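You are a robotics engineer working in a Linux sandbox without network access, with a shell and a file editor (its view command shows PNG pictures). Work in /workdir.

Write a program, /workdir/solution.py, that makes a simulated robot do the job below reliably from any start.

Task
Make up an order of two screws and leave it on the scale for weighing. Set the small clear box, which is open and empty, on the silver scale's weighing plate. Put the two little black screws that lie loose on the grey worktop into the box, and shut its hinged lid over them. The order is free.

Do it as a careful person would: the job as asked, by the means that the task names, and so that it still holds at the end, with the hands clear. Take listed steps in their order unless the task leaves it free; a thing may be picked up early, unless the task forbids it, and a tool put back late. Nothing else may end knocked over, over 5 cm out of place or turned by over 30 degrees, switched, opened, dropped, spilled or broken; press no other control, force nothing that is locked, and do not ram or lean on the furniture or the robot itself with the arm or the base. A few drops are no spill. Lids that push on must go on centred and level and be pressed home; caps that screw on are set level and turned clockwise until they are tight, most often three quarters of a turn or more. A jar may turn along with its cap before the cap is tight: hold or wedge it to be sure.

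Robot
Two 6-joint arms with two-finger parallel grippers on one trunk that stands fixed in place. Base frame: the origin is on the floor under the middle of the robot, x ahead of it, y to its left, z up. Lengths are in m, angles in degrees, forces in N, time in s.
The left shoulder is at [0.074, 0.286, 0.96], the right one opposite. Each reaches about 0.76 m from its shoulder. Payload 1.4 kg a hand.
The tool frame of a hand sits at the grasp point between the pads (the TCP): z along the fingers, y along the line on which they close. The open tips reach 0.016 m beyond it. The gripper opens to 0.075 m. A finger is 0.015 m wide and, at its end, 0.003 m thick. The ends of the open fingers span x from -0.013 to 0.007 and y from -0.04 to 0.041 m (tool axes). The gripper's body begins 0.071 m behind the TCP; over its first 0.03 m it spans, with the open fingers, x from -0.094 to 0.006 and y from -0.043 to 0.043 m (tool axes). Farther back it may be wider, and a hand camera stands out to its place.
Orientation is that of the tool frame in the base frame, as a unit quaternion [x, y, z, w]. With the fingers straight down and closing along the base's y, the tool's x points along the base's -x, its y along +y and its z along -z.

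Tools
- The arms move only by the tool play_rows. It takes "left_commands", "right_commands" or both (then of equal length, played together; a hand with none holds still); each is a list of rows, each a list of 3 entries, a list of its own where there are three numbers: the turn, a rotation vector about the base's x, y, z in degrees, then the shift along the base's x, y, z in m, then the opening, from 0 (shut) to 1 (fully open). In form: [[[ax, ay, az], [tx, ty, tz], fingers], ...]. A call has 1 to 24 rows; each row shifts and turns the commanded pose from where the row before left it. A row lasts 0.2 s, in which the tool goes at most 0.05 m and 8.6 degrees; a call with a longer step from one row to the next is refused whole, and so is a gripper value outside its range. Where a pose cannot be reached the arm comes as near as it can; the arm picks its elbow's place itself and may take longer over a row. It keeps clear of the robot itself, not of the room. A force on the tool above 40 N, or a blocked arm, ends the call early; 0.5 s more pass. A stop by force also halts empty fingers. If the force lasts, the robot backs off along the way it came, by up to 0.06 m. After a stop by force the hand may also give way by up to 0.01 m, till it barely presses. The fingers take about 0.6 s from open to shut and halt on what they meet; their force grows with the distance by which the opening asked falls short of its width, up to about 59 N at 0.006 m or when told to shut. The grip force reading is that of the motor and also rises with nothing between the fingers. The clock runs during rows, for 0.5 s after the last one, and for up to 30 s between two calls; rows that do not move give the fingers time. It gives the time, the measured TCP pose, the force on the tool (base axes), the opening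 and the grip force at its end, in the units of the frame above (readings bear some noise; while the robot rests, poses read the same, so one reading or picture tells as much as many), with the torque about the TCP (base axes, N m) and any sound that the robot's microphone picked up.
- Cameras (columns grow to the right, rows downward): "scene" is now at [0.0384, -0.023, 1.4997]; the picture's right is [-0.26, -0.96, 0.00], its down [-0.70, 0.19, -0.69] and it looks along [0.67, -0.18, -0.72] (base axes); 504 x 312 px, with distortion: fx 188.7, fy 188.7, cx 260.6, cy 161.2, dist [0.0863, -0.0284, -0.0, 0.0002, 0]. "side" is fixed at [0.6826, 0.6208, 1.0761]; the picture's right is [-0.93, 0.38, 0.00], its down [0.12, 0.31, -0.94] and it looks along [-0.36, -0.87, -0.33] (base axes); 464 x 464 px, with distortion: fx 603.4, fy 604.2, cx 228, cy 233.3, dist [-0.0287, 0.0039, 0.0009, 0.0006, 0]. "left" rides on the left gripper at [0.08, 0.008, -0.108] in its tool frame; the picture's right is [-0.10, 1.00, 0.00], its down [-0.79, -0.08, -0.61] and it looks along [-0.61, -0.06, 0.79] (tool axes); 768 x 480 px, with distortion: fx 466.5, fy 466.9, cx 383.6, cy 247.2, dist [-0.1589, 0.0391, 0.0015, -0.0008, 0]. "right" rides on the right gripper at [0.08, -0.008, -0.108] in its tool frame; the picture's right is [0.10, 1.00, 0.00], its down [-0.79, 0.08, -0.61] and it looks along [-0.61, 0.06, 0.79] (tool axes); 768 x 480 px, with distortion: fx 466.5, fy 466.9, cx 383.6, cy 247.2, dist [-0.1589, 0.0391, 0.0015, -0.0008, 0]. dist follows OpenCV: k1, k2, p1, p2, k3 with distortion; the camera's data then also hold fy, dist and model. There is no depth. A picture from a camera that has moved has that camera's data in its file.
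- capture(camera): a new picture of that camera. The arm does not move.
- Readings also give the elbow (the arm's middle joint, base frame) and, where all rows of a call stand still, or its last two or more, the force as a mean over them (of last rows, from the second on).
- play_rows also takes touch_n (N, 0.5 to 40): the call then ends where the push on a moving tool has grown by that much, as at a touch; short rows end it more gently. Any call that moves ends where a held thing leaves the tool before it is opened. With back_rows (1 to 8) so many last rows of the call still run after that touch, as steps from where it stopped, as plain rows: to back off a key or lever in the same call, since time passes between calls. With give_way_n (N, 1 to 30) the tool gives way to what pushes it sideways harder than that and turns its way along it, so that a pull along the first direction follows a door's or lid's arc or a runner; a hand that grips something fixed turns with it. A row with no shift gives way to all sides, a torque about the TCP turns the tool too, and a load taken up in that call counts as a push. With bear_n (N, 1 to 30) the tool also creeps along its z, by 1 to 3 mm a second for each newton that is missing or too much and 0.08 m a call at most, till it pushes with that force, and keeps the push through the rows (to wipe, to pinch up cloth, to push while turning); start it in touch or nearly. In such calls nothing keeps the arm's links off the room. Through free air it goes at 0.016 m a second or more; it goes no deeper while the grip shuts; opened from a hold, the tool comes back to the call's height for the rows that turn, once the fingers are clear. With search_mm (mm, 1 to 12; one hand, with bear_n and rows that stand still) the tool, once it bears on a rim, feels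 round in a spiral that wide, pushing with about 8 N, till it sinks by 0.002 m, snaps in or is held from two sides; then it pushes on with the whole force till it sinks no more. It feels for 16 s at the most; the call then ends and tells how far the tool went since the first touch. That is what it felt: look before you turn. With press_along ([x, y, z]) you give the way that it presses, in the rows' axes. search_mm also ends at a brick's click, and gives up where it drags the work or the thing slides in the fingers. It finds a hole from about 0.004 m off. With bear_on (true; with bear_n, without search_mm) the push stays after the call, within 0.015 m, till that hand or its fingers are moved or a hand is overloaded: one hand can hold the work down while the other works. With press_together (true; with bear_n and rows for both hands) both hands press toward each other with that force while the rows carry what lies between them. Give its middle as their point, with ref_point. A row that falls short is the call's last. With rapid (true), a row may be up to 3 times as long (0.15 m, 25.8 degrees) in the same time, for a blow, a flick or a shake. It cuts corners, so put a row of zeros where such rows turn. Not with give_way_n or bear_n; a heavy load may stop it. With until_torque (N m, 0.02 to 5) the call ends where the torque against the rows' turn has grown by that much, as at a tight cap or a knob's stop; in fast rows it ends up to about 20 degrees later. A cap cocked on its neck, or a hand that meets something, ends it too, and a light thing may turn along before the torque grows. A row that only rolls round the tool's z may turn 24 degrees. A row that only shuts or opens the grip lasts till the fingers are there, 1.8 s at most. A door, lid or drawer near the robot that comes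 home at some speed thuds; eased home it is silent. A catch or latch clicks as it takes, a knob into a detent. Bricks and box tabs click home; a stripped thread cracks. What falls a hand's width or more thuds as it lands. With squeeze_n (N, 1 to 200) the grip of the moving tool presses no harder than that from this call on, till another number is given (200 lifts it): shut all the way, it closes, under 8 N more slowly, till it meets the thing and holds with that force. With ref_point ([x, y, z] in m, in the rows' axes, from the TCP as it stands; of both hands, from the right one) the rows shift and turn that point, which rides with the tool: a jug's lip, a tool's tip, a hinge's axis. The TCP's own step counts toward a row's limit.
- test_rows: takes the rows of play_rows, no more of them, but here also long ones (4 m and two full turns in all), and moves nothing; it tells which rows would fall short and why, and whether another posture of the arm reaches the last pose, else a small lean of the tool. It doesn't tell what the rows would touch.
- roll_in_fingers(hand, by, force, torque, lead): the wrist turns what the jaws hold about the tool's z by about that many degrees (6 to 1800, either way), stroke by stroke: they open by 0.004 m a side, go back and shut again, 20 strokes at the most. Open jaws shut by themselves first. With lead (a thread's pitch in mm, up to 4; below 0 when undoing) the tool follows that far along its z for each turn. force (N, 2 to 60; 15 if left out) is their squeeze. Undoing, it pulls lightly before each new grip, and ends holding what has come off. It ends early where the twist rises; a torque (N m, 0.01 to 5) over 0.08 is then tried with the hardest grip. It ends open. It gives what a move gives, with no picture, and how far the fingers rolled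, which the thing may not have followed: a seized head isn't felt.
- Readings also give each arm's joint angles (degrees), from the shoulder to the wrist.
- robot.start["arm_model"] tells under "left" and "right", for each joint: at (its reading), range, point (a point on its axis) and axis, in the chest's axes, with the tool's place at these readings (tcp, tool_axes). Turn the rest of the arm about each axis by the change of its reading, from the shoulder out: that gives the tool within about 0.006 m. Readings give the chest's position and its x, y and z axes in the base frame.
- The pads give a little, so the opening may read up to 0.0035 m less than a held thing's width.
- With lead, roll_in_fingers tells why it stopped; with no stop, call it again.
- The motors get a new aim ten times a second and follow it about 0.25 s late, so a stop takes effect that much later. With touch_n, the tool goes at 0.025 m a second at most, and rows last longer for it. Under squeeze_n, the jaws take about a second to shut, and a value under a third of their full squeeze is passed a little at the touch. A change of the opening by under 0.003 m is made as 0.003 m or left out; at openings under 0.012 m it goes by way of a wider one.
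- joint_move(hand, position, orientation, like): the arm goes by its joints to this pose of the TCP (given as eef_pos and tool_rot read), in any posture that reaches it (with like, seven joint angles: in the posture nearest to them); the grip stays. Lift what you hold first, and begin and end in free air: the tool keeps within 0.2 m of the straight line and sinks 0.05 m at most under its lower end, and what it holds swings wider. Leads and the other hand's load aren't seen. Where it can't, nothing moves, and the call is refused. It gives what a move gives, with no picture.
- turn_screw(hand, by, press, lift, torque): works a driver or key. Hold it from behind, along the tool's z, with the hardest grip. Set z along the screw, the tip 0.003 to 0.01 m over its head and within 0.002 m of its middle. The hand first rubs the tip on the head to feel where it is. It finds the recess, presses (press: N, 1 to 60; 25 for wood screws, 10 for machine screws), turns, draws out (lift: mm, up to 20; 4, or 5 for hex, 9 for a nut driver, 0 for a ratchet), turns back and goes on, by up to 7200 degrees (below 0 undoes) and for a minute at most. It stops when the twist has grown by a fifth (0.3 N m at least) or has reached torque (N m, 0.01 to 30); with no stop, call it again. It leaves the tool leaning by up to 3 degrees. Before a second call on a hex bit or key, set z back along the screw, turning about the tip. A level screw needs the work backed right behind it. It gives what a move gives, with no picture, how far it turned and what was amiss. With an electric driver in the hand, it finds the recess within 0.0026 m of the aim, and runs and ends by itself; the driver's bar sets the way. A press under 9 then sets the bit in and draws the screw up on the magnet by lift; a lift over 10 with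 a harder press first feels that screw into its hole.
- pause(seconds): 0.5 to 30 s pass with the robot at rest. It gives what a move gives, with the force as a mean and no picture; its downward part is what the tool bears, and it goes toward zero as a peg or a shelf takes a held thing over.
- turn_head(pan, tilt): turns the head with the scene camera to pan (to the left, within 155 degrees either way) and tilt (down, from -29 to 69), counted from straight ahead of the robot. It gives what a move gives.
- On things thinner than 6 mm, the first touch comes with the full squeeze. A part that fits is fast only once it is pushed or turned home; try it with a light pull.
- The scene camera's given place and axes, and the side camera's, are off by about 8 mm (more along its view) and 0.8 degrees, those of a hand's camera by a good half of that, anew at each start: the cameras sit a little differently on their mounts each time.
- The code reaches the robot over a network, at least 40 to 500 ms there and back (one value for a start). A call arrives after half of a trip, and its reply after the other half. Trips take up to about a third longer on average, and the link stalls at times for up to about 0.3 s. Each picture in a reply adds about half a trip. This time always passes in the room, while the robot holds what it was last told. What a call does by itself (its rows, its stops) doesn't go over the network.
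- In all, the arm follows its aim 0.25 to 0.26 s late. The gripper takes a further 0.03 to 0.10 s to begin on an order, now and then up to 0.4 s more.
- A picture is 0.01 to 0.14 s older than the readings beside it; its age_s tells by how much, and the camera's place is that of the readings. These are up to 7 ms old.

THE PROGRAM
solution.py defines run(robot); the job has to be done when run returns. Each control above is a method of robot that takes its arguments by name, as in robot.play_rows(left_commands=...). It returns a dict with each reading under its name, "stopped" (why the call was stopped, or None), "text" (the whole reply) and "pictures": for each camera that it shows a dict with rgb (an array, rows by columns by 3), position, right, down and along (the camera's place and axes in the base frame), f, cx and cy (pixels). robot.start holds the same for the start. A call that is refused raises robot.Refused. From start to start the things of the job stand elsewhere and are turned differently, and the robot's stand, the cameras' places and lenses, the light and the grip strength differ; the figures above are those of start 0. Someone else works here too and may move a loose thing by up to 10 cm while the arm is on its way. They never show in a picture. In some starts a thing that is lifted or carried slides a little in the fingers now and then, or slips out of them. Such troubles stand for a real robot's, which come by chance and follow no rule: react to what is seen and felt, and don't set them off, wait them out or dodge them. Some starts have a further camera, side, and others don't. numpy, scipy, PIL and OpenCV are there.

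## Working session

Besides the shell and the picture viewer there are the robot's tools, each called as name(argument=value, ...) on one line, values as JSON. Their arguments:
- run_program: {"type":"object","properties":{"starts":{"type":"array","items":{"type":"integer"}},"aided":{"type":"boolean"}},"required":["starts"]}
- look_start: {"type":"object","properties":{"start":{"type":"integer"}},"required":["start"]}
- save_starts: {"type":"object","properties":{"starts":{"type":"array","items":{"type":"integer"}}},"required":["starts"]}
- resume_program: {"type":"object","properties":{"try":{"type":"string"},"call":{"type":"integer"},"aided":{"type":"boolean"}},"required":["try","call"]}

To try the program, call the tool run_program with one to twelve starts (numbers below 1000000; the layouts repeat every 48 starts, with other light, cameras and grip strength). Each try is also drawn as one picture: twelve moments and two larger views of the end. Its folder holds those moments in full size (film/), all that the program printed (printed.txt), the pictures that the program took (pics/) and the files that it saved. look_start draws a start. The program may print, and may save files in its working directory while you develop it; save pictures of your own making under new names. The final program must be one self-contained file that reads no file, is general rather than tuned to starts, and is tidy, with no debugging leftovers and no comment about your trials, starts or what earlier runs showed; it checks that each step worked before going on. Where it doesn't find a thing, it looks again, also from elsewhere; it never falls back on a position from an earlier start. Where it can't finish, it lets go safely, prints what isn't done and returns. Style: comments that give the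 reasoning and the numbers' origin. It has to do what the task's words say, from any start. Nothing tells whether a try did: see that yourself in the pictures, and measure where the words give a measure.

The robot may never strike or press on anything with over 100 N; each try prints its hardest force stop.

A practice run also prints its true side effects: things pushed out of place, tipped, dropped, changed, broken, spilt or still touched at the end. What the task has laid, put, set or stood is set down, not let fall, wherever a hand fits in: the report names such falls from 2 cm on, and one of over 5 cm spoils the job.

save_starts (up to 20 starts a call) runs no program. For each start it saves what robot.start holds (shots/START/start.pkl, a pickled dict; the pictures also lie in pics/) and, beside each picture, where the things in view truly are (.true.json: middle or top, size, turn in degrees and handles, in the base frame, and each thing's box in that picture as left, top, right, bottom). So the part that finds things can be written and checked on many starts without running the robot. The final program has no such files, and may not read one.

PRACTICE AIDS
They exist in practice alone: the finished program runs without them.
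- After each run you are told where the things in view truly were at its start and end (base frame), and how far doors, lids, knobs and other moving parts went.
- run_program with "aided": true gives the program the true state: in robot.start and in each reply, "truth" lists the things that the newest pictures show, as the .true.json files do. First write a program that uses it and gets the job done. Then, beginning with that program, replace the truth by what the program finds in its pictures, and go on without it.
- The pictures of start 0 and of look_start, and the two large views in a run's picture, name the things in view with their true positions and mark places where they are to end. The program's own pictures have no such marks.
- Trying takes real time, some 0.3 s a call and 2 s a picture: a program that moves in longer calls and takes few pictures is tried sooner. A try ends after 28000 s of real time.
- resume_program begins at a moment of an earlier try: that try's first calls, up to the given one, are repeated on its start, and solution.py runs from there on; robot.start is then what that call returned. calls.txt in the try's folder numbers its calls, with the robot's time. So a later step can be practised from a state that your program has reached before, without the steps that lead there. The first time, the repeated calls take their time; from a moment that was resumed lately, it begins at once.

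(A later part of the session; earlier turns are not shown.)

```bash
cd /workdir && cat src/f_job.py
```

```text
# Left hand's fingertips, heading, lean and gap; the right hand's are mirrored.
SURVEY = [((0.33, 0.20, 0.96), 0, -5, 0.075), ((0.42, 0.22, 0.92), 0, 15, 0.03), ((0.40, 0.12, 0.93), -15, 0, 0.01)]
LOOKOUTS = [np.array([x, y, TOP]) for x in (0.40, 0.53, 0.66) for y in (-0.24, -0.08, 0.08, 0.24)]
SURE_SCALE = 0.3
SURE_BOX = 0.45
SAME_BOX = 0.35
SURE_SCREW = 0.87
SCREWS = 2
SCREW_LENGTH, SCREW_HEAD = 0.011, 0.0053
FLOOR = 0.003
MOST_STEPS = 30
LID_ANGLES = range(0, 151, 10)


class Hold(NamedTuple):
    """Where the thing in the hand was taken, and its width between the fingers."""
    grip: Pose
    width: float


def feasible(plan, what, trouble=Stuck):
    if plan.cost >= TOO_COSTLY:
        raise trouble(f"{what} is out of reach")
    return plan


class Job:
    def __init__(self, robot):
        self.robot, self.room = robot, Room()
        self.arms = [Arm(robot, name, self.room) for name in ("right", "left")]
        self.map = WorktopMap([arm.calibration for arm in self.arms])
        self.expected_box = np.array([0.53, -0.15, TOP])
        self.expected_screw = LOOKOUTS[4]
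        self.held = None
        self.loose, self.inside = [], []
        self.surveys = self.lifted = self.released = self.misses = self.folds = 0
        self.filled = self.shut = False

    def work(self):
        for _ in range(MOST_STEPS):
            try:
                if self.room.scale is None:
                    self.survey()
                elif self.room.box is None:
                    self.seek_box()
                elif not self.box_on_plate() or self.lid_out_of_reach():
                    self.set_box_on_plate()
                elif not self.filled:
                    self.fill_box()
                elif not self.shut:
                    self.shut_lid()
                else:
                    return
            except Setback as setback:
                note('SETBACK', setback, truth=True)
                self.withdraw()
        raise Stuck("too many steps went wrong")

    def box_on_plate(self):
        room = self.room
        return bool(room.scale and room.box and room.box.point[2] == PLATE and on_pan(room.scale, room.box, 0))

    def lid_out_of_reach(self):
        return not self.shut and plan_fold(self.arms, self.room.box).cost > 2 * SECOND_CARRY

    def left_to_do(self):
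        steps = {"set the box on the scale": self.box_on_plate(), "put both screws in": self.filled,
                 "shut the lid": self.shut}
        return [step for step, done in steps.items() if not done]

    # Moving and looking

    def park(self, arm):
        if norm(arm.pose.tip - arm.parking.tip) > 0.01:
            arm.travel(arm.parking._replace(gap=arm.pose.gap), 0.04)

    def bring(self, arm, pose):
        """Take one hand to a pose, with the other out of its way, and look from there."""
        if arm is not self.arm:
            self.park(self.arm)
        self.arm = arm
        arm.travel(pose, 0.035)
        return self.look()

    def look(self, touching=False):
        arm = self.arm
        view = View(arm.picture(), arm.calibration, arm.gap(), touching)
        self.map.add(view)
        arm.offset = np.zeros(3)
        if view.matches >= 40:
            arm.offset = view.place + view.axes @ arm.calibration.tip_seen - arm.measured().tip
        note('look', arm.name[0], view.matches, arm.offset * 1000, truth=True)
        if scale_is_missing(view, self.room.scale):
            self.room.scale = None
            raise Setback("the scale isn't where it was")
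        self.room.cabinet = self.room.cabinet or find_cabinet(self.map.views, self.room.scale)
        return view

    def withdraw(self):
        """Put back whatever the hand holds, and lift it clear."""
        arm = self.arm
        for _ in range(3):
            try:
                if self.held and arm.holds(self.held.width):
                    arm.travel(self.held.grip.raised(0.015), 0.02)
                    arm.follow([self.held.grip.raised(-0.002)], 0.006, push=True)
                self.let_go()
                return
            except Setback:
                continue

    def let_go(self):
        """Open just enough to free a screw or the box's wall (wider, the fingers would jam in the box), and rise."""
        arm = self.arm
        if arm.pose.gap < 0.01:
            arm.grip(max(arm.gap() + (0.005 if arm.gap() < 0.02 else 0.009), 0.012), squeeze_n=200)
        self.held, arm.load = None, np.zeros((0, 3))
        arm.rise(PLATE + 0.04)

    def lookouts(self, spots):
        """Pictures of these spots in turn, each from both arms where they can see it."""
        for spot in spots:
            for arm in sorted(self.arms, key=lambda arm: norm(arm.shoulder - spot)):
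                heading = arm.bearing(spot)
                poses = (Pose(np.r_[(spot - back * ahead(heading))[:2], TOP + 0.13], heading, 0, gap=gap)
                         for back, gap in ((0.03, 0.012), (0.06, 0.012), (0.11, FULL_GAP), (0.16, FULL_GAP)))
                pose = next((pose for pose in poses if arm.strain(pose) < 1), None)
                if pose and spot[1] * arm.side > -0.15:
                    yield self.bring(arm, pose)

    def search_from(self, point):
        return self.lookouts([point] + sorted(LOOKOUTS, key=lambda spot: norm(spot - point)))

    # Finding the things

    def survey(self):
        views, room = [], self.room
        elsewhere = np.array([-0.02, -0.03, 0.02]) * (self.surveys % 3)
        self.surveys += 1
        self.park(self.arms[1])
        if room.cabinet:
            self.park(self.arms[0])
        for arm in self.arms:
            self.arm, shots = arm, []
            for tip, heading, lean, gap in SURVEY:
                arm.follow([Pose((tip + elsewhere) * [1, arm.side, 1], heading * arm.side, lean, gap=gap)], 0.045)
                shots.append((arm.picture(), arm.calibration, arm.gap()))
            quality = measure_fingertips([View(*shot) for shot in shots])
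            note('tips', round(quality, 2))
            views += [View(*shot) for shot in shots]
            self.park(arm)
        self.map.begin(views)
        scale = find_scale(views)
        if scale.score < SURE_SCALE:
            raise Setback("the scale wasn't seen")
        room.scale, room.cabinet, room.box, self.loose = scale, find_cabinet(views, scale), None, []
        self.spot_box(views[:3])
        for view in views:
            self.spot_loose_screws(view)
        note([v.matches for v in views], 'scale', room.scale, 'cab', room.cabinet, 'box', room.box, 'scr', *self.loose)

    def spot_box(self, views):
        """Look for the box anywhere in these pictures, on the worktop or on the scale."""
        room = self.room
        corners = room.scale.to_world(rectangle(SCALE_HALF, 0))[:, :2]
        found = find_box(views, WORK_LOW, WORK_HIGH, TOP, angle=room.lid)
        found = [box for box in found if scale_distance(room.scale, box.point) > 0 < room.before_cabinet(box.point[None])[0]]
        if all(box.score < SURE_BOX for box in found):
            found = find_box(views, corners.min(0), corners.max(0), PLATE, angle=room.lid)
            found = [box for box in found if scale_distance(room.scale, box.point) < 0]
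        note('spot_box', *found[:2])
        if found and found[0].score >= SURE_BOX:
            room.box = found[0]

    def seek_box(self):
        for view in self.search_from(self.expected_box):
            self.spot_box([view])
            if self.room.box:
                return
        raise Stuck("the box wasn't found")

    def check_box(self, view, reach=0.015, lids=None):
        """Measure the box anew from close by, and note the screws that show in it."""
        room = self.room
        self.expected_box = room.box.point
        box, lid = refind_box([view], room.box, reach, lids or (room.lid,))
        note('box', box, lid)
        if box.score < SAME_BOX:
            room.box = None
            raise Setback("the box isn't where it was")
        room.box, room.lid = box, lid
        self.count_screws(view)
        return box

    def count_screws(self, view):
        """Walls and glare may hide a screw but never add one, so the largest count stands."""
        box = self.room.box
        if self.lifted:
            seen = spot_screws(view, box.point[2] + FLOOR, lambda points: (np.abs(box.to_local(points)[:, :2]) < BOX_HALF).all(1))
            note('inside', *seen)
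            if len(seen) >= len(self.inside):
                self.inside = [box.to_local(screw.point) for screw in seen[:self.lifted]]

    def spot_loose_screws(self, view, near=None):
        """Note the sure screws on the worktop and the scale; give the one near a known place, even if it is faint."""
        room = self.room
        speckled = cv2.blur(view.worktop.astype(np.float32), (50, 50))

        def beside_box(points):
            return room.box is None or block_distance(room.box.to_local(points)[:, :2], 0, BOX_HALF) > 0.001

        def on_worktop(points):
            cells = (points[:, :2] - GRID_POINTS[0, 0, :2]) / GRID
            return ((sample(speckled, cells) > 0.2) & (room.before_cabinet(points) > 0) & beside_box(points)
                    & ~hidden_by_scale(view, room.scale, points, 0.0))

        def on_scale(points):
            panel = block_distance(room.scale.to_local(points)[:, :2], [-0.086, -0.017], [0.0125, 0.048])
            return (scale_distance(room.scale, points) < -0.002) & (panel > 0.002) & beside_box(points)

        seen = spot_screws(view, TOP, on_worktop) + (spot_screws(view, PLATE, on_scale) if self.lifted else [])
        for screw in seen:
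            same = [s for s in self.loose if norm(s.point - screw.point) < 0.015]
            if screw.score >= max([SURE_SCREW] + [s.score for s in same]):
                self.loose = [s for s in self.loose if s not in same] + [screw]
        return next((screw for screw in seen if near and norm(screw.point - near.point) < 0.025), None)

    # The box

    def set_box_on_plate(self):
        room = self.room
        stand = feasible(plan_stand(self.arms, room.scale, room.box), "the box").goal
        plan = plan_carry(plan_grips(self.arms, room.box), room.box, stand)
        arm = plan.arm
        note('stand', stand, 'carry', plan)
        box = self.check_box(self.bring(arm, plan.pose.backed(0.035)))
        _, _, grip, width = feasible(plan_carry(plan_grips([arm], box), box, stand), "the box", Setback)
        arm.settle(grip.backed(0.015), 0.002)
        before, box = box, self.check_box(self.look(), 0.006)
        grip = carried(grip, before, box)
        arm.settle(grip, 0.002)
        note(arm, 'down', grip)
        arm.grip(0.0, squeeze_n=200 if width == WALL else 15)
        note(arm, 'shut', grip)
        if not arm.holds(width):
            raise Setback("the box isn't gripped as meant")
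        grip = grip._replace(tip=np.r_[grip.tip[:2], arm.measured().tip[2]], gap=0.0)
        self.held = Hold(grip, width)
        corners = np.r_[rectangle(BOX_HALF, 0), [lid_point(room.lid, LID_WIDTH, s * BOX_HALF[0]) for s in (-1, 1)]]
        room.box, arm.load = None, (box.to_world(corners) - grip.tip) @ grip.tool
        down = carried(grip, box, stand)
        try:
            arm.rise(grip.tip[2] + PLATE + 0.012 - box.point[2])
            arm.travel(down.raised(0.015), 0.025)
            self.look()
            note(arm, 'over pan', down)
            arm.follow([down.raised(-0.004)], 0.006, push=True)
            note(arm, 'down', down)
        finally:
            self.expected_box = np.r_[arm.measured().tip[:2], TOP]
        room.box = stand
        self.let_go()
        self.check_box(self.step_back(), 0.02)

    def step_back(self):
        """Look at what lies under the lifted fingertips; the camera sees it best from a little farther back."""
        pose = self.arm.pose
        return self.bring(self.arm, pose.shifted(-0.0008 * pose.lean * ahead(pose.heading)))

    # The screws

    def fill_box(self):
        if len(self.inside) < SCREWS and (self.released >= SCREWS or not self.loose):
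            self.seek_screws()
        if len(self.inside) < SCREWS and self.loose:
            self.pick_screw(min(self.loose, key=lambda s: norm(s.point - self.arm.shoulder) - 5 * s.score))
            self.drop_screw()
        elif max(len(self.inside), self.released) >= SCREWS:
            self.filled = True
        else:
            raise Stuck("a screw wasn't found")

    def seek_screws(self):
        """Look into the box along its length, then over the whole worktop, till a missing screw shows."""
        if self.lifted >= SCREWS:
            plan = feasible(plan_fold(self.arms, self.room.box), "the box")
            self.check_box(self.bring(plan.arm, plan.pose.backed(0.045)))
        views = self.search_from(self.expected_screw)
        while len(self.inside) < SCREWS and not self.loose and (view := next(views, None)):
            self.spot_loose_screws(view)
            self.count_screws(view)

    def refind_screw(self, view, screw):
        seen = self.spot_loose_screws(view, screw)
        note('seen', seen)
        self.loose = [s for s in self.loose if all(norm(s.point - t.point) > 0.015 for t in (screw, seen) if t)]
        if seen is None:
            raise Setback("the screw isn't where it was")
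        self.loose.append(seen)
        return seen

    def pick_screw(self, screw):
        arms = [arm for arm in self.arms if plan_reach([arm], self.room.box.to_world([0, 0, 0.006]), 0.016).arm]
        plan = feasible(plan_screw(arms, screw, self.misses), "a screw")
        note('screw', screw, plan)
        arm, self.expected_screw = plan.arm, screw.point
        screw = self.refind_screw(self.bring(arm, plan.pose.backed(0.035)), screw)
        _, _, grip, endwise = again = plan_screw([arm], screw, self.misses)
        if again.cost > plan.cost + 2 or norm(turn_of(grip.tool @ plan.pose.tool.T)) > 25:
            raise Setback("the screw lies otherwise than it seemed")
        slide = np.zeros(3)
        for height in (0.010, 0.005, 0.005, 0.005):
            aim = grip.shifted(-slide)
            arm.settle(aim.raised(height / 2).backed(height / 2), 0.0012)
            arm.follow([aim.raised(-0.002)], 0.004, push=True)
            slide = 0.6 * (arm.measured().tip - aim.tip) * [1, 1, 0]
            screw = self.refind_screw(self.look(touching=True), screw)
            grip = screw_grip(screw, grip.heading, grip.lean, endwise)
            miss = (arm.measured().tip - grip.tip) @ turn([0, 0, grip.heading])
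            note('miss', miss * 1000)
            if (np.abs(miss) < [np.interp(grip.lean, (5, 28), (0.0022, 0.001)), 0.0025, 0.004]).all():
                break
        width = SCREW_LENGTH if endwise else SCREW_HEAD
        arm.grip(0.0075 if endwise else 0.0042, squeeze_n=4 if endwise else 200)
        note(arm, 'shut', grip)
        if not arm.holds(width):
            self.misses += 1
            self.loose = [s for s in self.loose if s.score >= SURE_SCREW]
            raise Setback("the screw isn't gripped as meant")
        self.loose.remove(screw)
        self.lifted, self.misses = self.lifted + 1, 0
        self.held = Hold(grip._replace(gap=arm.pose.gap), width)

    def drop_screw(self):
        arm, room = self.arm, self.room
        along = max((0.012, -0.012), key=lambda x: min([abs(x - other[0]) for other in self.inside] + [1])) if self.inside else (0.012, -0.012)[self.released % 2]
        try:
            arm.rise(self.held.grip.tip[2] + 0.024)
            drop = feasible(plan_reach([arm], room.box.to_world([along, 0, 0.006]), arm.pose.gap), "the box").pose
            arm.travel(drop.raised(0.032).shifted(-0.015 * ahead(drop.heading)), 0.025)
            box = self.check_box(self.look())
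            drop = drop._replace(tip=box.to_world([along, 0, 0.006]) - 0.005 * ahead(drop.heading))
            arm.settle(drop.raised(0.014))
            arm.follow([drop], 0.005)
            note(arm, 'in', drop)
        finally:
            self.expected_screw = np.r_[arm.measured().tip[:2], TOP]
        if not arm.holds(self.held.width):
            raise Setback("the screw has left the fingers")
        self.released += 1
        self.let_go()
        self.check_box(self.step_back())

    # The lid

    def shut_lid(self):
        room = self.room
        plan = feasible(plan_fold(self.arms, room.box), "the lid")
        arm = plan.arm
        note('fold', plan)
        box = self.check_box(self.bring(arm, plan.pose.backed(0.045)), lids=LID_ANGLES if self.folds else None)
        level = feasible(plan_fold([arm], box), "the lid", Setback).pose
        self.folds += 1
        arm.settle(level.raised(0.03), 0.002)
        arm.follow([level], 0.008, push=True)
        note(arm, 'down', level)
        arm.grip(0.06, squeeze_n=2)
        if room.lid > 110:
            arm.grip(0.04)
            note(arm, 'upright', level)
            room.box = box = slid(box)
            arm.grip(0.06)
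        clicked = False
        for gap in (0.062, 0.052, 0.044, 0.036, 0.028, 0.022, 0.017):
            arm.follow([fold_pose(level, box, gap)], 0.005, push=True)
            note(arm, f'fold {gap}', arm.pose)
            if clicked := "click" in arm.reply.get("heard", ""):
                break
        arm.follow([fold_pose(level, box, gap + 0.012).shifted(0.003 * (UP - box.axes[:, 1]))], 0.005, squeeze_n=200)
        arm.rise(PLATE + 0.05)
        self.check_box(self.bring(arm, level.backed(0.045)), lids=LID_ANGLES)
        self.shut = room.lid <= 10 and (clicked or self.folds > 1)


def run(robot):
    job = Job(robot)
    try:
        job.work()
    except (Stuck, robot.Refused) as trouble:
        print(f"Stopped, as {trouble}. Not done: {'; '.join(job.left_to_do())}.")
        with suppress(robot.Refused):
            job.withdraw()
    for arm in job.arms:
        with suppress(Setback, robot.Refused):
            job.park(arm)
```

```bash
cd /workdir && cat src/c_find.py
```

```text
PLATE = TOP + 0.018
SCALE_HALF = np.array([0.110, 0.085])
PAN_MIDDLE = np.array([0.018, 0.0, 0.0])
BOX_HALF = np.array([0.0305, 0.0165])
BOX_HEIGHT = 0.011
HINGE = np.array([0.0, 0.017, 0.012])
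LID_WIDTH = 0.034
LID_OPEN = 150.0
SCREW_AXIS = 0.0025


class Place:
    """Where a thing stands: the point under its middle, and its turn about the vertical."""

    def __init__(self, x, y, z, yaw, score=0.0):
        self.point, self.yaw, self.score = np.array([x, y, z]), wrap(yaw), score
        self.axes = turn([0, 0, yaw])

    def to_world(self, points):
        return np.asarray(points) @ self.axes.T + self.point

    def to_local(self, points):
        return (np.asarray(points) - self.point) @ self.axes


def along_lines(corners, spacing, closed=True):
    """Points along a polygon's sides, each with the side's direction (rows of six)."""
    corners = np.array(corners, float)
    rows = []
    for a, b in zip(corners, np.roll(corners, -1, 0) if closed else corners[1:]):
        count = max(1, round(norm(b - a) / spacing))
        rows += [np.r_[a + (b - a) * (k + 0.5) / count, (b - a) / norm(b - a)] for k in range(count)]
    return np.array(rows)


def rectangle(half, z, middle=(0, 0)):
    return [(middle[0] + i * half[0], middle[1] + j * half[1], z) for i, j in ((1, 1), (-1, 1), (-1, -1), (1, -1))]


def scale_outline(spacing):
    radius = 0.02
    angles = np.radians([90 * k + a for k in range(4) for a in (0, 30, 60, 90)])
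    middles = np.repeat(rectangle(SCALE_HALF - radius, 0), 4, axis=0)
    ring = np.radians(np.arange(0, 360, 45))
    return np.r_[along_lines(middles + radius * np.c_[np.cos(angles), np.sin(angles), 0 * angles], spacing * 2),
                 along_lines(rectangle((0.0125, 0.0305), 0, (-0.086, 0)), spacing),
                 along_lines([-0.086, -0.055, 0] + 0.0085 * np.c_[np.cos(ring), np.sin(ring), 0 * ring], spacing)]


def lid_point(angle, out, along=0.0):
    """A point of the lid, so far out from the hinge, in the box's own axes."""
    return HINGE + [along, -out * np.cos(np.radians(angle)), out * np.sin(np.radians(angle))]


def tray_outline(spacing):
    return np.r_[along_lines(rectangle(BOX_HALF, BOX_HEIGHT - 0.0005), spacing),
                 along_lines(rectangle(BOX_HALF, 0.0008), spacing * 1.5)]


def lid_outline(angle, spacing):
    corners = [lid_point(angle, out, side * BOX_HALF[0])
               for out, side in ((0.001, 1), (LID_WIDTH, 1), (LID_WIDTH, -1), (0.001, -1))]
    return along_lines(corners, spacing, closed=False)


def edge_field(view, distance):
    """Edges as complex numbers: strength up to 1, angle twice the edge's direction."""
    smooth = blur(view.grey, np.clip(0.0008 * view.focal / distance, 1.0, 2.5))
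    slope = cv2.Sobel(smooth, -1, 1, 0) / 8 + 1j * cv2.Sobel(smooth, -1, 0, 1) / 8
    return -slope ** 2 / (np.abs(slope) ** 2 + 0.025 ** 2) * view.free


def ridge_field(view, distance):
    """The same for the clear box, whose edges show as thin bluish lines or, in flat light, as faint steps."""
    sigma = np.clip(0.0005 * view.focal / distance, 1.1, 2.2)
    colours = np.log(view.rgb.astype(np.float32) + 10)
    smooth = blur(colours[..., 2] - 0.5 * colours[..., 0], sigma)
    xx, yy, xy = (cv2.Sobel(smooth, -1, *order) * sigma ** 2 / 4 for order in ((2, 0), (0, 2), (1, 1)))
    bend = (xx - yy) + 2j * xy
    slope = (cv2.Sobel(smooth, -1, 1, 0) + 1j * cv2.Sobel(smooth, -1, 0, 1)) * sigma / 8
    field = bend * np.clip(-(xx + yy) / (np.abs(bend) + 1e-6), 0, 1) - 0.25 * slope ** 2 / (np.abs(slope) + 1e-6)
    return field / (np.abs(field) + 1e-6) * np.tanh(np.abs(field) / 0.012) * view.free


class Evidence:
    """How well lines in space agree with the edges or ridges of some pictures."""

    def __init__(self, views, field_of, near):
        self.views = views
        fields = [field_of(v, norm(v.place - near)) for v in views]
        self.fields = [np.dstack([f.real, f.imag, v.free]).astype(np.float32) for f, v in zip(fields, views)]

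    def at(self, points, directions):
        """Agreement (-1 to 1) of each line piece, and the number of pictures that show it."""
        total, shown = 0, 0
        for view, field in zip(self.views, self.fields):
            pixels = view.project(points)
            step = view.project(points + 0.001 * directions) - pixels
            step = step[..., 0] + 1j * step[..., 1]
            values = np.stack([sample(field[..., k], pixels) for k in range(3)], -1)
            total = total + ((values[..., 0] + 1j * values[..., 1]) * np.conj(step) / (step + 1e-9)).real
            shown = shown + values[..., 2]
        return total, shown

    def score(self, outline, place):
        total, shown = self.at(place.to_world(outline[:, :3]), outline[:, 3:] @ place.axes.T)
        return np.mean((total - 0.1 * shown) / np.maximum(shown, 1) ** 0.7) / max(shown.max(), 1) ** 0.3

    def refine(self, outline, place):
        z = place.point[2]
        best, score = climb(lambda p: self.score(outline, Place(p[0], p[1], z, p[2])),
                            [*place.point[:2], place.yaw], [0.001, 0.001, 1.5])
        return Place(best[0], best[1], z, best[2], score)

    def search(self, outline, low, high, z, yaws, cell, keep=5):
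        """The likeliest places of an outline whose middle lies between two corners of the floor plan."""
        border = int(np.linalg.norm(outline[:, :2], axis=1).max() / cell) + 2
        xs, ys = (np.arange(a - border * cell, b + border * cell, cell) for a, b in zip(low, high))
        plan = np.dstack([*np.meshgrid(xs, ys), np.zeros((len(ys), len(xs)))]).astype(np.float32)
        fields = [blur(f, 0.8) for f in self.fields]
        layers, maps = {}, {}

        def agreement(height, heading, rise):
            if height not in layers:
                points = plan + np.float32([0, 0, z + height * 0.002])
                layers[height] = []
                for view, field in zip(self.views, fields):
                    pixels = view.project(points)
                    steps = [(view.project(points + 0.002 * e) - pixels).view(np.complex64)[..., 0]
                             for e in np.eye(3, dtype=np.float32)]
                    layers[height].append((cv2.remap(field, pixels, None, cv2.INTER_LINEAR), steps))
            if (height, heading, rise) not in maps:
                direction = turn([0, 0, heading * 15]) @ turn([0, -rise * 15, 0])[:, 0]
                total, shown = 0, 0
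                for values, steps in layers[height]:
                    step = sum(float(d) * s for d, s in zip(direction, steps))
                    total = total + ((values[..., 0] + 1j * values[..., 1]) * np.conj(step) / (step + 1e-9)).real
                    shown = shown + values[..., 2]
                maps[height, heading, rise] = total / np.maximum(shown, 1) ** 0.7
            return maps[height, heading, rise]

        rows, columns = len(ys) - 2 * border, len(xs) - 2 * border
        found = []
        for yaw in yaws:
            axes, total = turn([0, 0, yaw]), np.zeros((rows, columns), np.float32)
            for point, direction in zip(outline[:, :3] @ axes.T, outline[:, 3:] @ axes.T):
                rise = round(np.degrees(np.arcsin(direction[2])) / 15)
                heading = round(np.degrees(np.arctan2(direction[1], direction[0])) / 15) % (24 if rise else 12)
                j, i = np.round(point[:2] / cell).astype(int) + border
                total += agreement(round(point[2] / 0.002), heading, rise)[i:i + rows, j:j + columns]
            _, peak, _, (j, i) = cv2.minMaxLoc(total)
            found.append(Place(xs[j + border], ys[i + border], z, yaw, peak))
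        distinct = []
        for place in sorted(found, key=lambda p: -p.score):
            if all(norm(place.point - p.point) > 4 * cell or abs(wrap(place.yaw - p.yaw)) > 10 for p in distinct):
                distinct.append(place)
        return distinct[:keep]


WORK_LOW, WORK_HIGH = np.array([0.28, -0.34]), np.array([0.76, 0.36])


def find_scale(views):
    evidence = Evidence(views, edge_field, np.array([0.5, 0, PLATE]))
    guesses = evidence.search(scale_outline(0.008), WORK_LOW + 0.08, WORK_HIGH - 0.08, PLATE, range(0, 360, 3), 0.002)
    return max((evidence.refine(scale_outline(0.004), g) for g in guesses), key=lambda p: p.score)


def scale_is_missing(view, scale):
    """Whether a picture that takes in a good part of the scale's place lacks its edges there."""
    evidence, outline = Evidence([view], edge_field, scale.point), scale_outline(0.004)
    place = evidence.refine(outline, scale)
    total, shown = evidence.at(place.to_world(outline[:, :3]), outline[:, 3:] @ place.axes.T)
    return shown.mean() > 0.3 and (total.sum() < 0.3 * shown.sum() or norm(place.point - scale.point) > 0.015)


def box_outline(angle, spacing):
    return np.r_[tray_outline(spacing), lid_outline(angle, spacing)]


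def find_box(views, low, high, z, yaws=range(0, 360, 4), angle=LID_OPEN, cell=0.0015):
    evidence = Evidence(views, ridge_field, np.r_[(low + high) / 2, z])
    guesses = evidence.search(box_outline(angle, 0.006), low, high, z, yaws, cell)
    return sorted((evidence.refine(box_outline(angle, 0.003), g) for g in guesses), key=lambda p: -p.score)


def refind_box(views, box, reach, angles=(LID_OPEN,)):
    """The box within that reach of its last place, and which of these lid angles fits best."""
    evidence = Evidence(views, ridge_field, box.point)
    outline = box_outline(angles[0], 0.005) if len(angles) == 1 else tray_outline(0.004)
    low, high = box.point[:2] - reach, box.point[:2] + reach
    best = None
    for guess in evidence.search(outline, low, high, box.point[2], box.yaw + np.arange(-24, 25, 3), 0.001, 3):
        guess = evidence.refine(outline, guess)
        angle = max(angles, key=lambda a: evidence.score(lid_outline(a, 0.003), guess))
        guess = evidence.refine(box_outline(angle, 0.003), guess)
        if best is None or guess.score > best[0].score:
            best = guess, angle
    return best


def find_cabinet(views, scale):
    """The foot of the blue cabinet's front, its x axis pointing into the cabinet; None if it isn't seen."""
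    feet = []
    for view in views:
        if view.matches < 60:
            continue
        pixels = view.project(GRID_POINTS)
        colours = blur(np.log(view.rgb.astype(np.float32) + 6), 1.0)
        blue = cv2.remap(colours[..., 2] - colours[..., 0], pixels, None, cv2.INTER_LINEAR)
        blue = (blue > np.median(blue[view.worktop]) + 0.35) & (cv2.remap(view.free, pixels, None, cv2.INTER_NEAREST) > 0)
        blue &= ~hidden_by_scale(view, scale, GRID_POINTS, 0.004)
        blue = cv2.morphologyEx(blue.astype(np.uint8), cv2.MORPH_OPEN, np.ones((5, 5), np.uint8)) > 0
        rows = np.flatnonzero(blue.any(1))[::4]
        feet += [(GRID_X[0, j], GRID_Y[i, 0]) for i, j in zip(rows, blue[rows].argmax(1))]
    if len(feet) < 15:
        return None
    fronts = []
    for yaw in np.arange(-60, 60.1, 0.5):
        inward = turn([0, 0, yaw])[:2, 0]
        depth = np.sort(np.array(feet) @ inward)
        support = np.searchsorted(depth, depth + 0.005) - np.arange(len(depth)) * 1.5
        fronts.append(Place(*inward * depth[support.argmax()], TOP, yaw, support.max()))
    best = max(fronts, key=lambda front: front.score)
    if best.score < 12:
        return None
    local = best.to_local(np.c_[feet, np.full(len(feet), TOP)])
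    (depth, slope), _ = climb(lambda p: np.exp(-((local[:, 0] - p[0] - p[1] * local[:, 1]) / 0.002) ** 2).sum(),
                              [0.002, 0], [0.001, 0.005])
    return Place(*best.to_world([depth, 0, 0]), best.yaw - np.degrees(slope))


def scale_distance(scale, points):
    """How far points lie outside the scale's rounded footprint (negative inside)."""
    beyond = np.abs(scale.to_local(points)[..., :2]) - (SCALE_HALF - 0.02)
    return np.linalg.norm(np.maximum(beyond, 0), axis=-1) + np.minimum(beyond.max(-1), 0) - 0.02


def hidden_by_scale(view, scale, points, margin):
    """Whether worktop points lie under the scale or, as this view looks, behind it."""
    raised = view.place + (points - view.place) * (view.place[2] - PLATE) / (view.place[2] - points[..., 2:])
    return np.minimum(scale_distance(scale, points), scale_distance(scale, raised)) < margin


def darkness(view):
    """How much darker each pixel is than its surroundings, from 0 to 1."""
    bright = blur(view.rgb.astype(np.float32).mean(2), 0.8)
    around = cv2.morphologyEx(cv2.morphologyEx(bright, cv2.MORPH_OPEN, disc(3)), cv2.MORPH_CLOSE, disc(11))
    return np.clip(1 - (bright + 2) / (around + 2), 0, 1)


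def screw_shape(view, place, origin, size, fine=3):
    """A lying M3 x 8 screw's silhouette in a window of the picture."""
    ring = np.radians(np.arange(0, 360, 30))
    shape = np.zeros((size * fine, size * fine), np.uint8)
    for ends, radius in (((-0.0055, -0.0025), 0.00275), ((-0.0025, 0.0055), 0.0015)):
        points = [(x, radius * np.cos(a), SCREW_AXIS - 0.1 * x + radius * np.sin(a)) for x in ends for a in ring]
        pixels = (view.project(place.to_world(points)) - origin + 0.5) * fine - 0.5
        cv2.fillConvexPoly(shape, cv2.convexHull(np.round(pixels).astype(np.int32)), 255)
    return blur(cv2.resize(shape, (size, size), interpolation=cv2.INTER_AREA).astype(np.float32) / 255, 1.0)


def fit_screw(view, dark, pixel, z):
    """The screw that best explains a dark spot; its score is the likeness, up to 1."""
    point = view.back_project([pixel], z + SCREW_AXIS)[0]
    half = int(0.009 * view.focal / norm(point - view.place)) + 3
    slack = half // 2 + 1
    origin = np.round(pixel) - half
    window = cv2.getRectSubPix(dark, (2 * (half + slack) + 1,) * 2, tuple((origin + half).astype(float)))
    best = None
    for yaws in (np.arange(0, 360, 20), np.array([-10, -5, 5, 10])):
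        for yaw in yaws + (best.yaw if best else 0):
            shape = screw_shape(view, Place(*point[:2], z, yaw), origin, 2 * half + 1)
            _, likeness, _, shift = cv2.minMaxLoc(cv2.matchTemplate(window, shape, cv2.TM_CCOEFF_NORMED))
            if best is None or likeness > best.score:
                middle = view.back_project([pixel + np.array(shift) - slack], z + SCREW_AXIS)[0]
                best = Place(*middle[:2], z, yaw, likeness)
    return best


def spot_screws(view, z, allowed):
    """Screws lying by themselves on the level z, at points that pass the test given; the likeliest first."""
    dark = darkness(view)
    count, labels, stats, middles = cv2.connectedComponentsWithStats((dark > 0.4).astype(np.uint8))
    points = view.back_project(middles, z + SCREW_AXIS)
    found = []
    for k in np.flatnonzero(allowed(points[1:])) + 1 if count > 1 else ():
        left, top, width, height, area = stats[k]
        pixel_size = norm(points[k] - view.place) / view.focal
        if not (8e-6 < area * pixel_size ** 2 < 9e-5 and max(width, height) * pixel_size < 0.018):
            continue
        if view.free[labels == k].mean() < 0.7:
            continue
        spot = (labels == k).astype(np.uint8)
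        ring = (cv2.dilate(spot, disc(6)) > cv2.dilate(spot, disc(2))) & (view.free > 0)
        # The corner of a shadow is no darker than the rest of it; a screw is darker than all around it.
        contrast = np.percentile(view.grey[ring], 15) - np.percentile(view.grey[spot > 0], 25)
        if contrast > 0.2:
            found.append(fit_screw(view, dark, middles[k], z))
    return sorted((screw for screw in found if screw.score > 0.7), key=lambda screw: -screw.score)
```

```bash
cd /workdir && cat src/d_arm.py src/e_plan.py
```

```text
FULL_GAP = 0.075
TAB_REACH, TAB_HEIGHTS = 0.015, TOP + np.array([0.057, 0.154, 0.252])
FRICTION = np.array([0.22, 0.0, 0.1, 0.3, 0.25, 0.25])
# Tool axes: x, y beyond the pad's face, z.
FINGER_HULL = np.array([(6, 2.5, 16), (-5, 2.5, 16), (6, 4.7, 4), (-16, 4, 5), (6, 6.7, -8), (-24, 6, -7),
                        (6, 11, -20), (-42, 9, -15), (6, 19, -34), (-65, 14, -32), (8, 27, -48), (8, 27, -66),
                        (-100, 20, -55)]) * 1e-3
# Tool axes: x, y, z, radius.
BODY_HULL = np.array([(x, y, z, 0) for x in (-100, 6) for y in (-45, 45) for z in (-70, -110)]
                     + [(88, 0, -117, 25)]) * 1e-3


class Stuck(Exception):
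    """The job can't go on."""


class Setback(Exception):
    """A step went wrong; the job takes stock and tries again."""


class Pose(NamedTuple):
    """Where the fingertips are, how the hand stands (see attitude) and how far it is open."""
    tip: np.ndarray
    heading: float
    lean: float
    bank: float = 0.0
    gap: float = FULL_GAP

    @property
    def tool(self):
        return attitude(self.heading, self.lean, self.bank)

    def shifted(self, by):
        return self._replace(tip=self.tip + by)

    def raised(self, by):
        return self.shifted(by * UP)

    def backed(self, by):
        return self.shifted(-by * self.tool[:, 2])

    def steps_to(self, goal, pace, turn_pace=7.0):
        """Evenly spaced poses from this one (left out) to the goal, all with the goal's gap."""
        turned = norm(turn_of(goal.tool @ self.tool.T))
        count = int(max(norm(goal.tip - self.tip) / pace, turned / turn_pace)) + 1
        return [Pose(*(a + (b - a) * (k + 1) / count for a, b in zip(self[:4], goal)), goal.gap) for k in range(count)]


def block_distance(points, middle, half):
    return (np.abs(points - middle) - half).max(-1)


class Room:
    """What the arms must keep clear of: the worktop, the scale, the cabinet and the box."""

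    def __init__(self):
        self.scale = self.cabinet = self.box = None
        self.lid = LID_OPEN

    def height_over(self, points, mind_box):
        spare = points[:, 2] - TOP
        if self.scale:
            spare = np.minimum(spare, np.maximum(scale_distance(self.scale, points), points[:, 2] - PLATE))
        if self.box and mind_box:
            local, (_, out, high) = self.box.to_local(points), lid_point(self.lid, LID_WIDTH)
            tray = block_distance(local, 0, [*BOX_HALF, BOX_HEIGHT])
            lid = block_distance(local, [0, (out + HINGE[1]) / 2, 0], [BOX_HALF[0], abs(out - HINGE[1]) / 2, high])
            spare = np.minimum(spare, np.minimum(tray, lid) - 0.001)
        return spare

    def before_cabinet(self, points, radii=0.0):
        if self.cabinet is None:
            return np.ones(len(points))
        face = -self.cabinet.to_local(points)[:, 0] - radii
        from_tab = np.abs(points[:, 2:] - TAB_HEIGHTS).min(1) - radii
        between_tabs = face - TAB_REACH * np.clip(1.6 - from_tab / 0.015, 0, 1)
        return np.maximum(face - TAB_REACH, np.minimum(between_tabs, 0.002))


class Arm:
    """Moves one hand's fingertips to true places, and takes its pictures."""

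    def __init__(self, robot, name, room):
        self.robot, self.name, self.room, self.reply = robot, name, room, robot.start
        self.side = 1 if name == "left" else -1
        self.kinematics = Kinematics(robot.start["arm_model"][name], np.array(robot.start["chest position"]))
        self.calibration = Calibration(self.kinematics, robot.start["pictures"][name], *self.reading())
        self.shoulder = self.kinematics.points[0]
        self.aim = self.reading()
        self.lag_errors = np.zeros((2, 6))
        self.offset = np.zeros(3)
        self.load = np.zeros((0, 3))
        self.pose = self.measured()
        self.parking = Pose(np.array([0.28, 0.30 * self.side, 0.96]), 0, 0)

    def reading(self):
        return (np.array(self.reply[self.name + "_eef_pos"]),
                Rotation.from_quat(self.reply[self.name + "_tool_rot"]).as_matrix())

    def gap(self):
        return self.reply[self.name + "_finger_gap"]

    def measured(self):
        """The hand's true pose, as far as readings and calibration tell it."""
        tcp, tool = self.calibration.true_pose(*self.reading())
        heading, bank, pitch = Rotation.from_matrix(tool * [-1, 1, -1]).as_euler("ZXY", degrees=True)
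        return Pose(tcp + tool @ TIP + self.offset, heading, -pitch, bank, self.gap())

    def bearing(self, point):
        """The heading that points from the shoulder to this point."""
        return np.degrees(np.arctan2(*(point - self.shoulder)[1::-1]))

    def joints_for(self, pose):
        return self.calibration.joints_for(pose.tip - self.offset - pose.tool @ TIP, pose.tool)

    def spare(self, pose, mind_box=True, grace=0.0):
        """How much room a pose leaves: over the things below, before the cabinet, and in the joints' ranges."""
        tool, joints = pose.tool, self.joints_for(pose)
        finger = FINGER_HULL + [0, pose.gap / 2, 0]
        local = np.r_[finger, finger * [1, -1, 1], BODY_HULL[:, :3]] - TIP
        radii = np.r_[np.zeros(2 * len(finger)), BODY_HULL[:, 3]] + 0.04 * np.linalg.norm(local, axis=1)
        wrist = pose.tip + tool @ (self.kinematics.tool.T @ (self.kinematics.wrist - self.kinematics.tcp) - TIP)
        motor = wrist - 0.07 * self.kinematics.links(joints)[4][0] @ self.kinematics.axes[4]
        points = np.r_[np.r_[local, self.load] @ tool.T + pose.tip, [wrist, motor]]
        radii = np.r_[radii, np.zeros(len(self.load)), 0.05, 0.052]
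        limits = np.r_[joints - self.kinematics.range[:, 0], self.kinematics.range[:, 1] - joints]
        return np.array([(self.room.height_over(points + grace * UP, mind_box) - radii).min(),
                         self.room.before_cabinet(points, radii).min(),
                         0.001 * min(limits.min(), (joints[2] - 25) / 2, 3 * (joints[2] - 22))])

    def strain(self, *poses, mind_box=False):
        """A cost: nothing with 10 mm and 10 degrees to spare, and steeply more once there is too little."""
        spare = np.min([self.spare(pose, mind_box, grace=0.01) for pose in poses], axis=0) / 0.01
        return float(np.sum(3 * np.clip(1 - spare, 0, None) ** 2 + 30 * np.clip(-spare, 0, None)))

    def follow(self, goals, pace=0.03, push=0.0, **options):
        """Take the hand through these poses in straight lines."""
        kinematics = self.kinematics
        joints = kinematics.inverse(*self.reading())
        lag = kinematics.inverse(*self.aim) - joints
        rows, last = [], self.measured()
        for goal in goals:
            for pose in last.steps_to(goal, pace):
                wanted = self.joints_for(pose)
                friction = FRICTION + 0.075 * np.abs(kinematics.weight_moments(wanted))
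                limits = np.sort([-friction, friction] + self.lag_errors, axis=0)
                lag, joints = np.clip(lag + 6 * (wanted - joints), *limits), wanted
                rows += self.rows_to(*kinematics.forward(joints + lag), pose.gap)
            last = goal
        self.pose = last
        self.play(rows, **options)
        trailing = joints + lag - kinematics.inverse(*self.reading())
        if not push:
            self.lag_errors += 0.4 * (lag == limits) * np.clip(trailing - limits, -0.6, 0.6)

    def rows_to(self, tcp, tool, gap):
        shift, rotation = tcp - self.aim[0], turn_of(tool @ self.aim[1].T)
        count = int(max(norm(shift) / 0.049, norm(rotation) / 8.5)) + 1
        self.aim = tcp, tool
        return [[(rotation / count).tolist(), (shift / count).tolist(), float(np.clip(gap / FULL_GAP, 0, 1))]] * count

    def play(self, rows, **options):
        for first in range(0, len(rows), 24):
            self.reply = self.robot.play_rows(**{self.name + "_commands": rows[first:first + 24]}, **options)
            if self.reply["stopped"]:
                self.aim = self.reading()
                self.pose = self.measured()._replace(gap=self.pose.gap)
                raise Setback(self.reply["stopped"])

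    def settle(self, goal, within=0.0015, pace=0.01):
        """Go to a pose near by, and correct till the fingertips rest within that distance of it."""
        for _ in range(5):
            self.follow([goal], pace)
            if norm(self.measured().tip - goal.tip) < within:
                break

    def cleared(self, pose, needed):
        """The pose, moved up or back till it has the room needed."""
        for _ in range(40):
            short = self.spare(pose) < needed
            if short[0]:
                pose = pose.raised(0.003)
            elif short[1]:
                pose = pose.shifted(-0.003 * self.room.cabinet.axes[:, 0])
            elif short[2] and self.joints_for(pose)[2] < 45:
                pose = pose.shifted(-0.003 * ahead(self.bearing(pose.tip)))
            else:
                break
        return pose

    def travel(self, goal, pace=0.03):
        """Go straight to the goal, but bend the way wherever it would come too near to something."""
        start = self.measured()
        needed = np.minimum(np.minimum(self.spare(start), self.spare(goal)) - 0.001, [0.015, 0.015, 0.005])
        self.follow([self.cleared(pose, needed) for pose in start.steps_to(goal, 0.02)], pace)

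    def rise(self, height):
        """Lift the hand straight up, or back where a drawer's tab is over it. Short lifts can stick, so check."""
        start = self.measured()._replace(gap=self.pose.gap)
        if start.tip[2] < height:
            needed = [-1, min(self.spare(start)[1], 0.003) - 0.001, -1]
            way = [self.cleared(pose, needed) for pose in start.steps_to(start.raised(height - start.tip[2]), 0.012)]
            self.follow(way, 0.02)
            if self.measured().tip[2] < height - 0.005:
                self.settle(way[-1], 0.005)

    def grip(self, gap, **options):
        """Open or shut the fingers. A thing that settles between them may end the call; the gap tells the outcome."""
        self.pose = self.pose._replace(gap=gap)
        with suppress(Setback):
            self.play(self.rows_to(*self.aim, gap), **options)

    def holds(self, width):
        """Whether a thing of that width is between the fingers; the pads give by up to 2 mm, and most on hard things."""
        pressing = self.reply[self.name + "_finger_force"] > 2 or self.gap() > self.pose.gap + 0.002
        return pressing and max(0.0008, 0.85 * width - 0.0005) < self.gap() < width + 0.0025

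    def picture(self):
        return self.robot.capture(camera=self.name)["pictures"][self.name]


LEANS = {20: 0, 28: 0.1, 12: 0.1, 34: 0.4, 40: 0.9, 45: 1.6}
SCREW_LEANS = (5, 12, 20, 28, 34, 40, 45)
SCREW_TURNS = [(askew, True) for askew in range(-20, 21, 5)] + [(askew, False) for askew in range(-40, 41, 10)]
PAN_HALF = np.array([0.070, 0.070])
PINCH_HEIGHT = 0.006
WALL, LENGTH = 0.0018, 0.062
FOLD_BANK = 30
FOLD_SHIFT = np.array([0.0, 0.013, 0.0])
TOO_COSTLY = 25
SECOND_CARRY = 7


class Plan(NamedTuple):
    cost: float
    arm: Arm = None
    pose: Pose = None
    goal: object = None


def cheapest(plans, strain, limit=TOO_COSTLY):
    """The plan whose own cost and strain add up least; strains are only worked out while they can matter."""
    best = Plan(TOO_COSTLY)
    for plan in sorted(plans, key=lambda p: p.cost):
        if plan.cost >= limit:
            break
        cost = plan.cost + strain(plan, limit - plan.cost)
        if cost < limit:
            best, limit = plan._replace(cost=cost), cost
    return best


def facing(arm, point, direction):
    """Of the two headings along a line, the one that points away from the shoulder."""
    return arm.bearing(point) + wrap(direction - arm.bearing(point), 180)


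def working_strain(arm, pose, *more, mind_box=False):
    """The strain of working at a pose, and of the pose 35 mm back from which the hand looks at it."""
    return arm.strain(pose, pose.backed(0.035), *more, mind_box=mind_box)


def sideways(arm, pose):
    """A mild cost for a hand that is turned away from its arm's own plane."""
    return (wrap(pose.heading - arm.bearing(pose.tip)) / 90) ** 2


def carried(pose, box, stand):
    """The hand's pose when the box that it holds has gone to its new stand."""
    return pose._replace(tip=stand.to_world(box.to_local(pose.tip)), heading=pose.heading + wrap(stand.yaw - box.yaw))


def box_grips(arm, box):
    """The ways to hold the box: cost, where the fingertips go, heading, opening, and the width held."""
    along, across = facing(arm, box.point, box.yaw), facing(arm, box.point, box.yaw + 90)
    for back in (0.003, 0.022):
        yield 40 * back, box.to_world([0, -BOX_HALF[1], PINCH_HEIGHT]) - back * ahead(along), along, 0.02, WALL
    for end in (-BOX_HALF[0], BOX_HALF[0]):
        yield 0.6, box.to_world([end, 0, PINCH_HEIGHT]) - 0.003 * ahead(across), across, 0.02, WALL
    for back in (0.003, 0.011, 0.018) if ahead(across) @ box.axes[:, 1] < 0 else (0.003,):
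        yield 0.6 + 80 * back, box.to_world([0, 0, 0.003]) - back * ahead(across), across, FULL_GAP, LENGTH


def plan_grips(arms, box):
    """All grips on the box that an arm can reach; the goal of each is the width held."""
    plans = []
    for arm in arms:
        for (own_cost, tip, heading, gap, width), (lean, cost) in product(box_grips(arm, box), LEANS.items()):
            pose = Pose(tip, heading, lean, gap=gap)
            plans.append(Plan(own_cost + cost + sideways(arm, pose) + working_strain(arm, pose), arm, pose, width))
    return [plan for plan in plans if plan.cost < TOO_COSTLY]


def plan_carry(grips, box, stand, limit=TOO_COSTLY):
    """The best of these grips for setting the box down; the lean stays, as the box is to stay level."""
    def strain(plan, _):
        down = carried(plan.pose, box, stand)
        return sideways(plan.arm, down) + working_strain(plan.arm, down)
    return cheapest(grips, strain, limit)


def plan_reach(arms, point, gap, heading=None):
    """Bring the fingertips to a point on the plate, as upright as the arm's length allows."""
    plans = [Plan(cost, arm, Pose(point, arm.bearing(point) if heading is None else facing(arm, point, heading), lean, gap=gap))
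             for arm, (lean, cost) in product(arms, LEANS.items())]
    return cheapest(plans, lambda plan, _: working_strain(plan.arm, plan.pose))


def slid(box):
    """Where the box stands once the fingers have pushed its lid upright."""
    return Place(*box.to_world(FOLD_SHIFT), box.yaw)


def fold_pose(level, box, gap):
    """The hand rolled about the tip of the finger at the box's front wall, lifting the one behind the lid."""
    side = np.sign(level.tool[:, 1] @ box.axes[:, 1])
    pose = level._replace(bank=side * FOLD_BANK, gap=gap)
    front = box.to_world([box.to_local(level.tip)[0], -BOX_HALF[1] - 0.001, 0])
    return pose._replace(tip=front + side * pose.tool[:, 1] * gap / 2)


def plan_fold(arms, box, limit=TOO_COSTLY):
    """Take the box's front wall and the open lid's edge, 65 mm apart, between the fingers."""
    middle = box.to_world([0, 0.0155, 0])
    plans = []
    for arm, (lean, cost) in product(arms, LEANS.items()):
        heading = facing(arm, middle, box.yaw)
        pose = Pose(middle - 0.002 * ahead(heading), heading, lean)
        plans.append(Plan(cost + (wrap(heading - arm.bearing(middle)) / 50) ** 2, arm, pose))

    def strain(plan, _):
        folding = fold_pose(plan.pose, slid(box), 0.045)
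        return working_strain(plan.arm, plan.pose, folding, folding.raised(0.03))
    return cheapest(plans, strain, limit)


def on_pan(scale, box, margin):
    corners = scale.to_local(box.to_world(rectangle(BOX_HALF, 0))) - PAN_MIDDLE
    return bool((np.abs(corners[:, :2]) < PAN_HALF - margin).all())


def plan_stand(arms, scale, box):
    """Where on the pan the box should stand: near the middle, and so that all later steps can be reached."""
    grips, stands = plan_grips(arms, box), []
    least = min([TOO_COSTLY] + [grip.cost for grip in grips])
    for x, y in product((0, -0.012, -0.022, -0.03), (-0.028, -0.014, 0, 0.014, 0.028)):
        point = scale.to_world(PAN_MIDDLE + [x, y, 0])
        filling = sum(min(plan_reach([arm], point, 0.016).cost, 8) for arm in arms) / 2
        for stand in (Place(*point, yaw) for yaw in range(0, 360, 15)):
            if on_pan(scale, stand, 0.008) and on_pan(scale, slid(stand), 0.008):
                off = norm((stand.point + slid(stand).point) / 2 - scale.to_world(PAN_MIDDLE))
                stands.append(Plan(least + filling + (off / 0.022) ** 2 + abs(wrap(stand.yaw - box.yaw)) / 200, goal=stand))

    def strain(plan, limit):
        folding = plan_fold(arms, plan.goal, limit).cost
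        if box.point[2] == TOP:
            folding = min(folding, SECOND_CARRY)
        return folding + plan_carry(grips, box, plan.goal, limit + least - folding).cost - least
    return cheapest(stands, strain)


def screw_grip(screw, heading, lean, endwise):
    """The pose in which the pads' lowest part meets the screw's two ends, or else its head."""
    back = np.interp(lean, (5, 20, 45), (0.0053, 0.0031, 0.0016))
    point = screw.to_world([0 if endwise else -0.003, 0, 0])
    return Pose(point - back * ahead(heading), heading, lean, gap=0.024 if endwise else 0.02)


def plan_screw(arms, screw, misses=0):
    """Take a screw end to end if an arm can, with the fingers' flat ends as level as can be; else by its head."""
    plans = []
    for arm, lean, (askew, endwise) in product(arms, SCREW_LEANS, SCREW_TURNS):
        heading = facing(arm, screw.point, screw.yaw + askew + 90 * endwise)
        cost = (lean / 24) ** 2 + 3 * norm(screw.point - arm.shoulder)
        cost += (askew / 14) ** 2 * (1 + lean / 20) + misses if endwise else (askew / 25) ** 2 + 7
        plans.append(Plan(cost, arm, screw_grip(screw, heading, lean, endwise), endwise))
    return cheapest(plans, lambda plan, _: working_strain(plan.arm, plan.pose, mind_box=True))
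```

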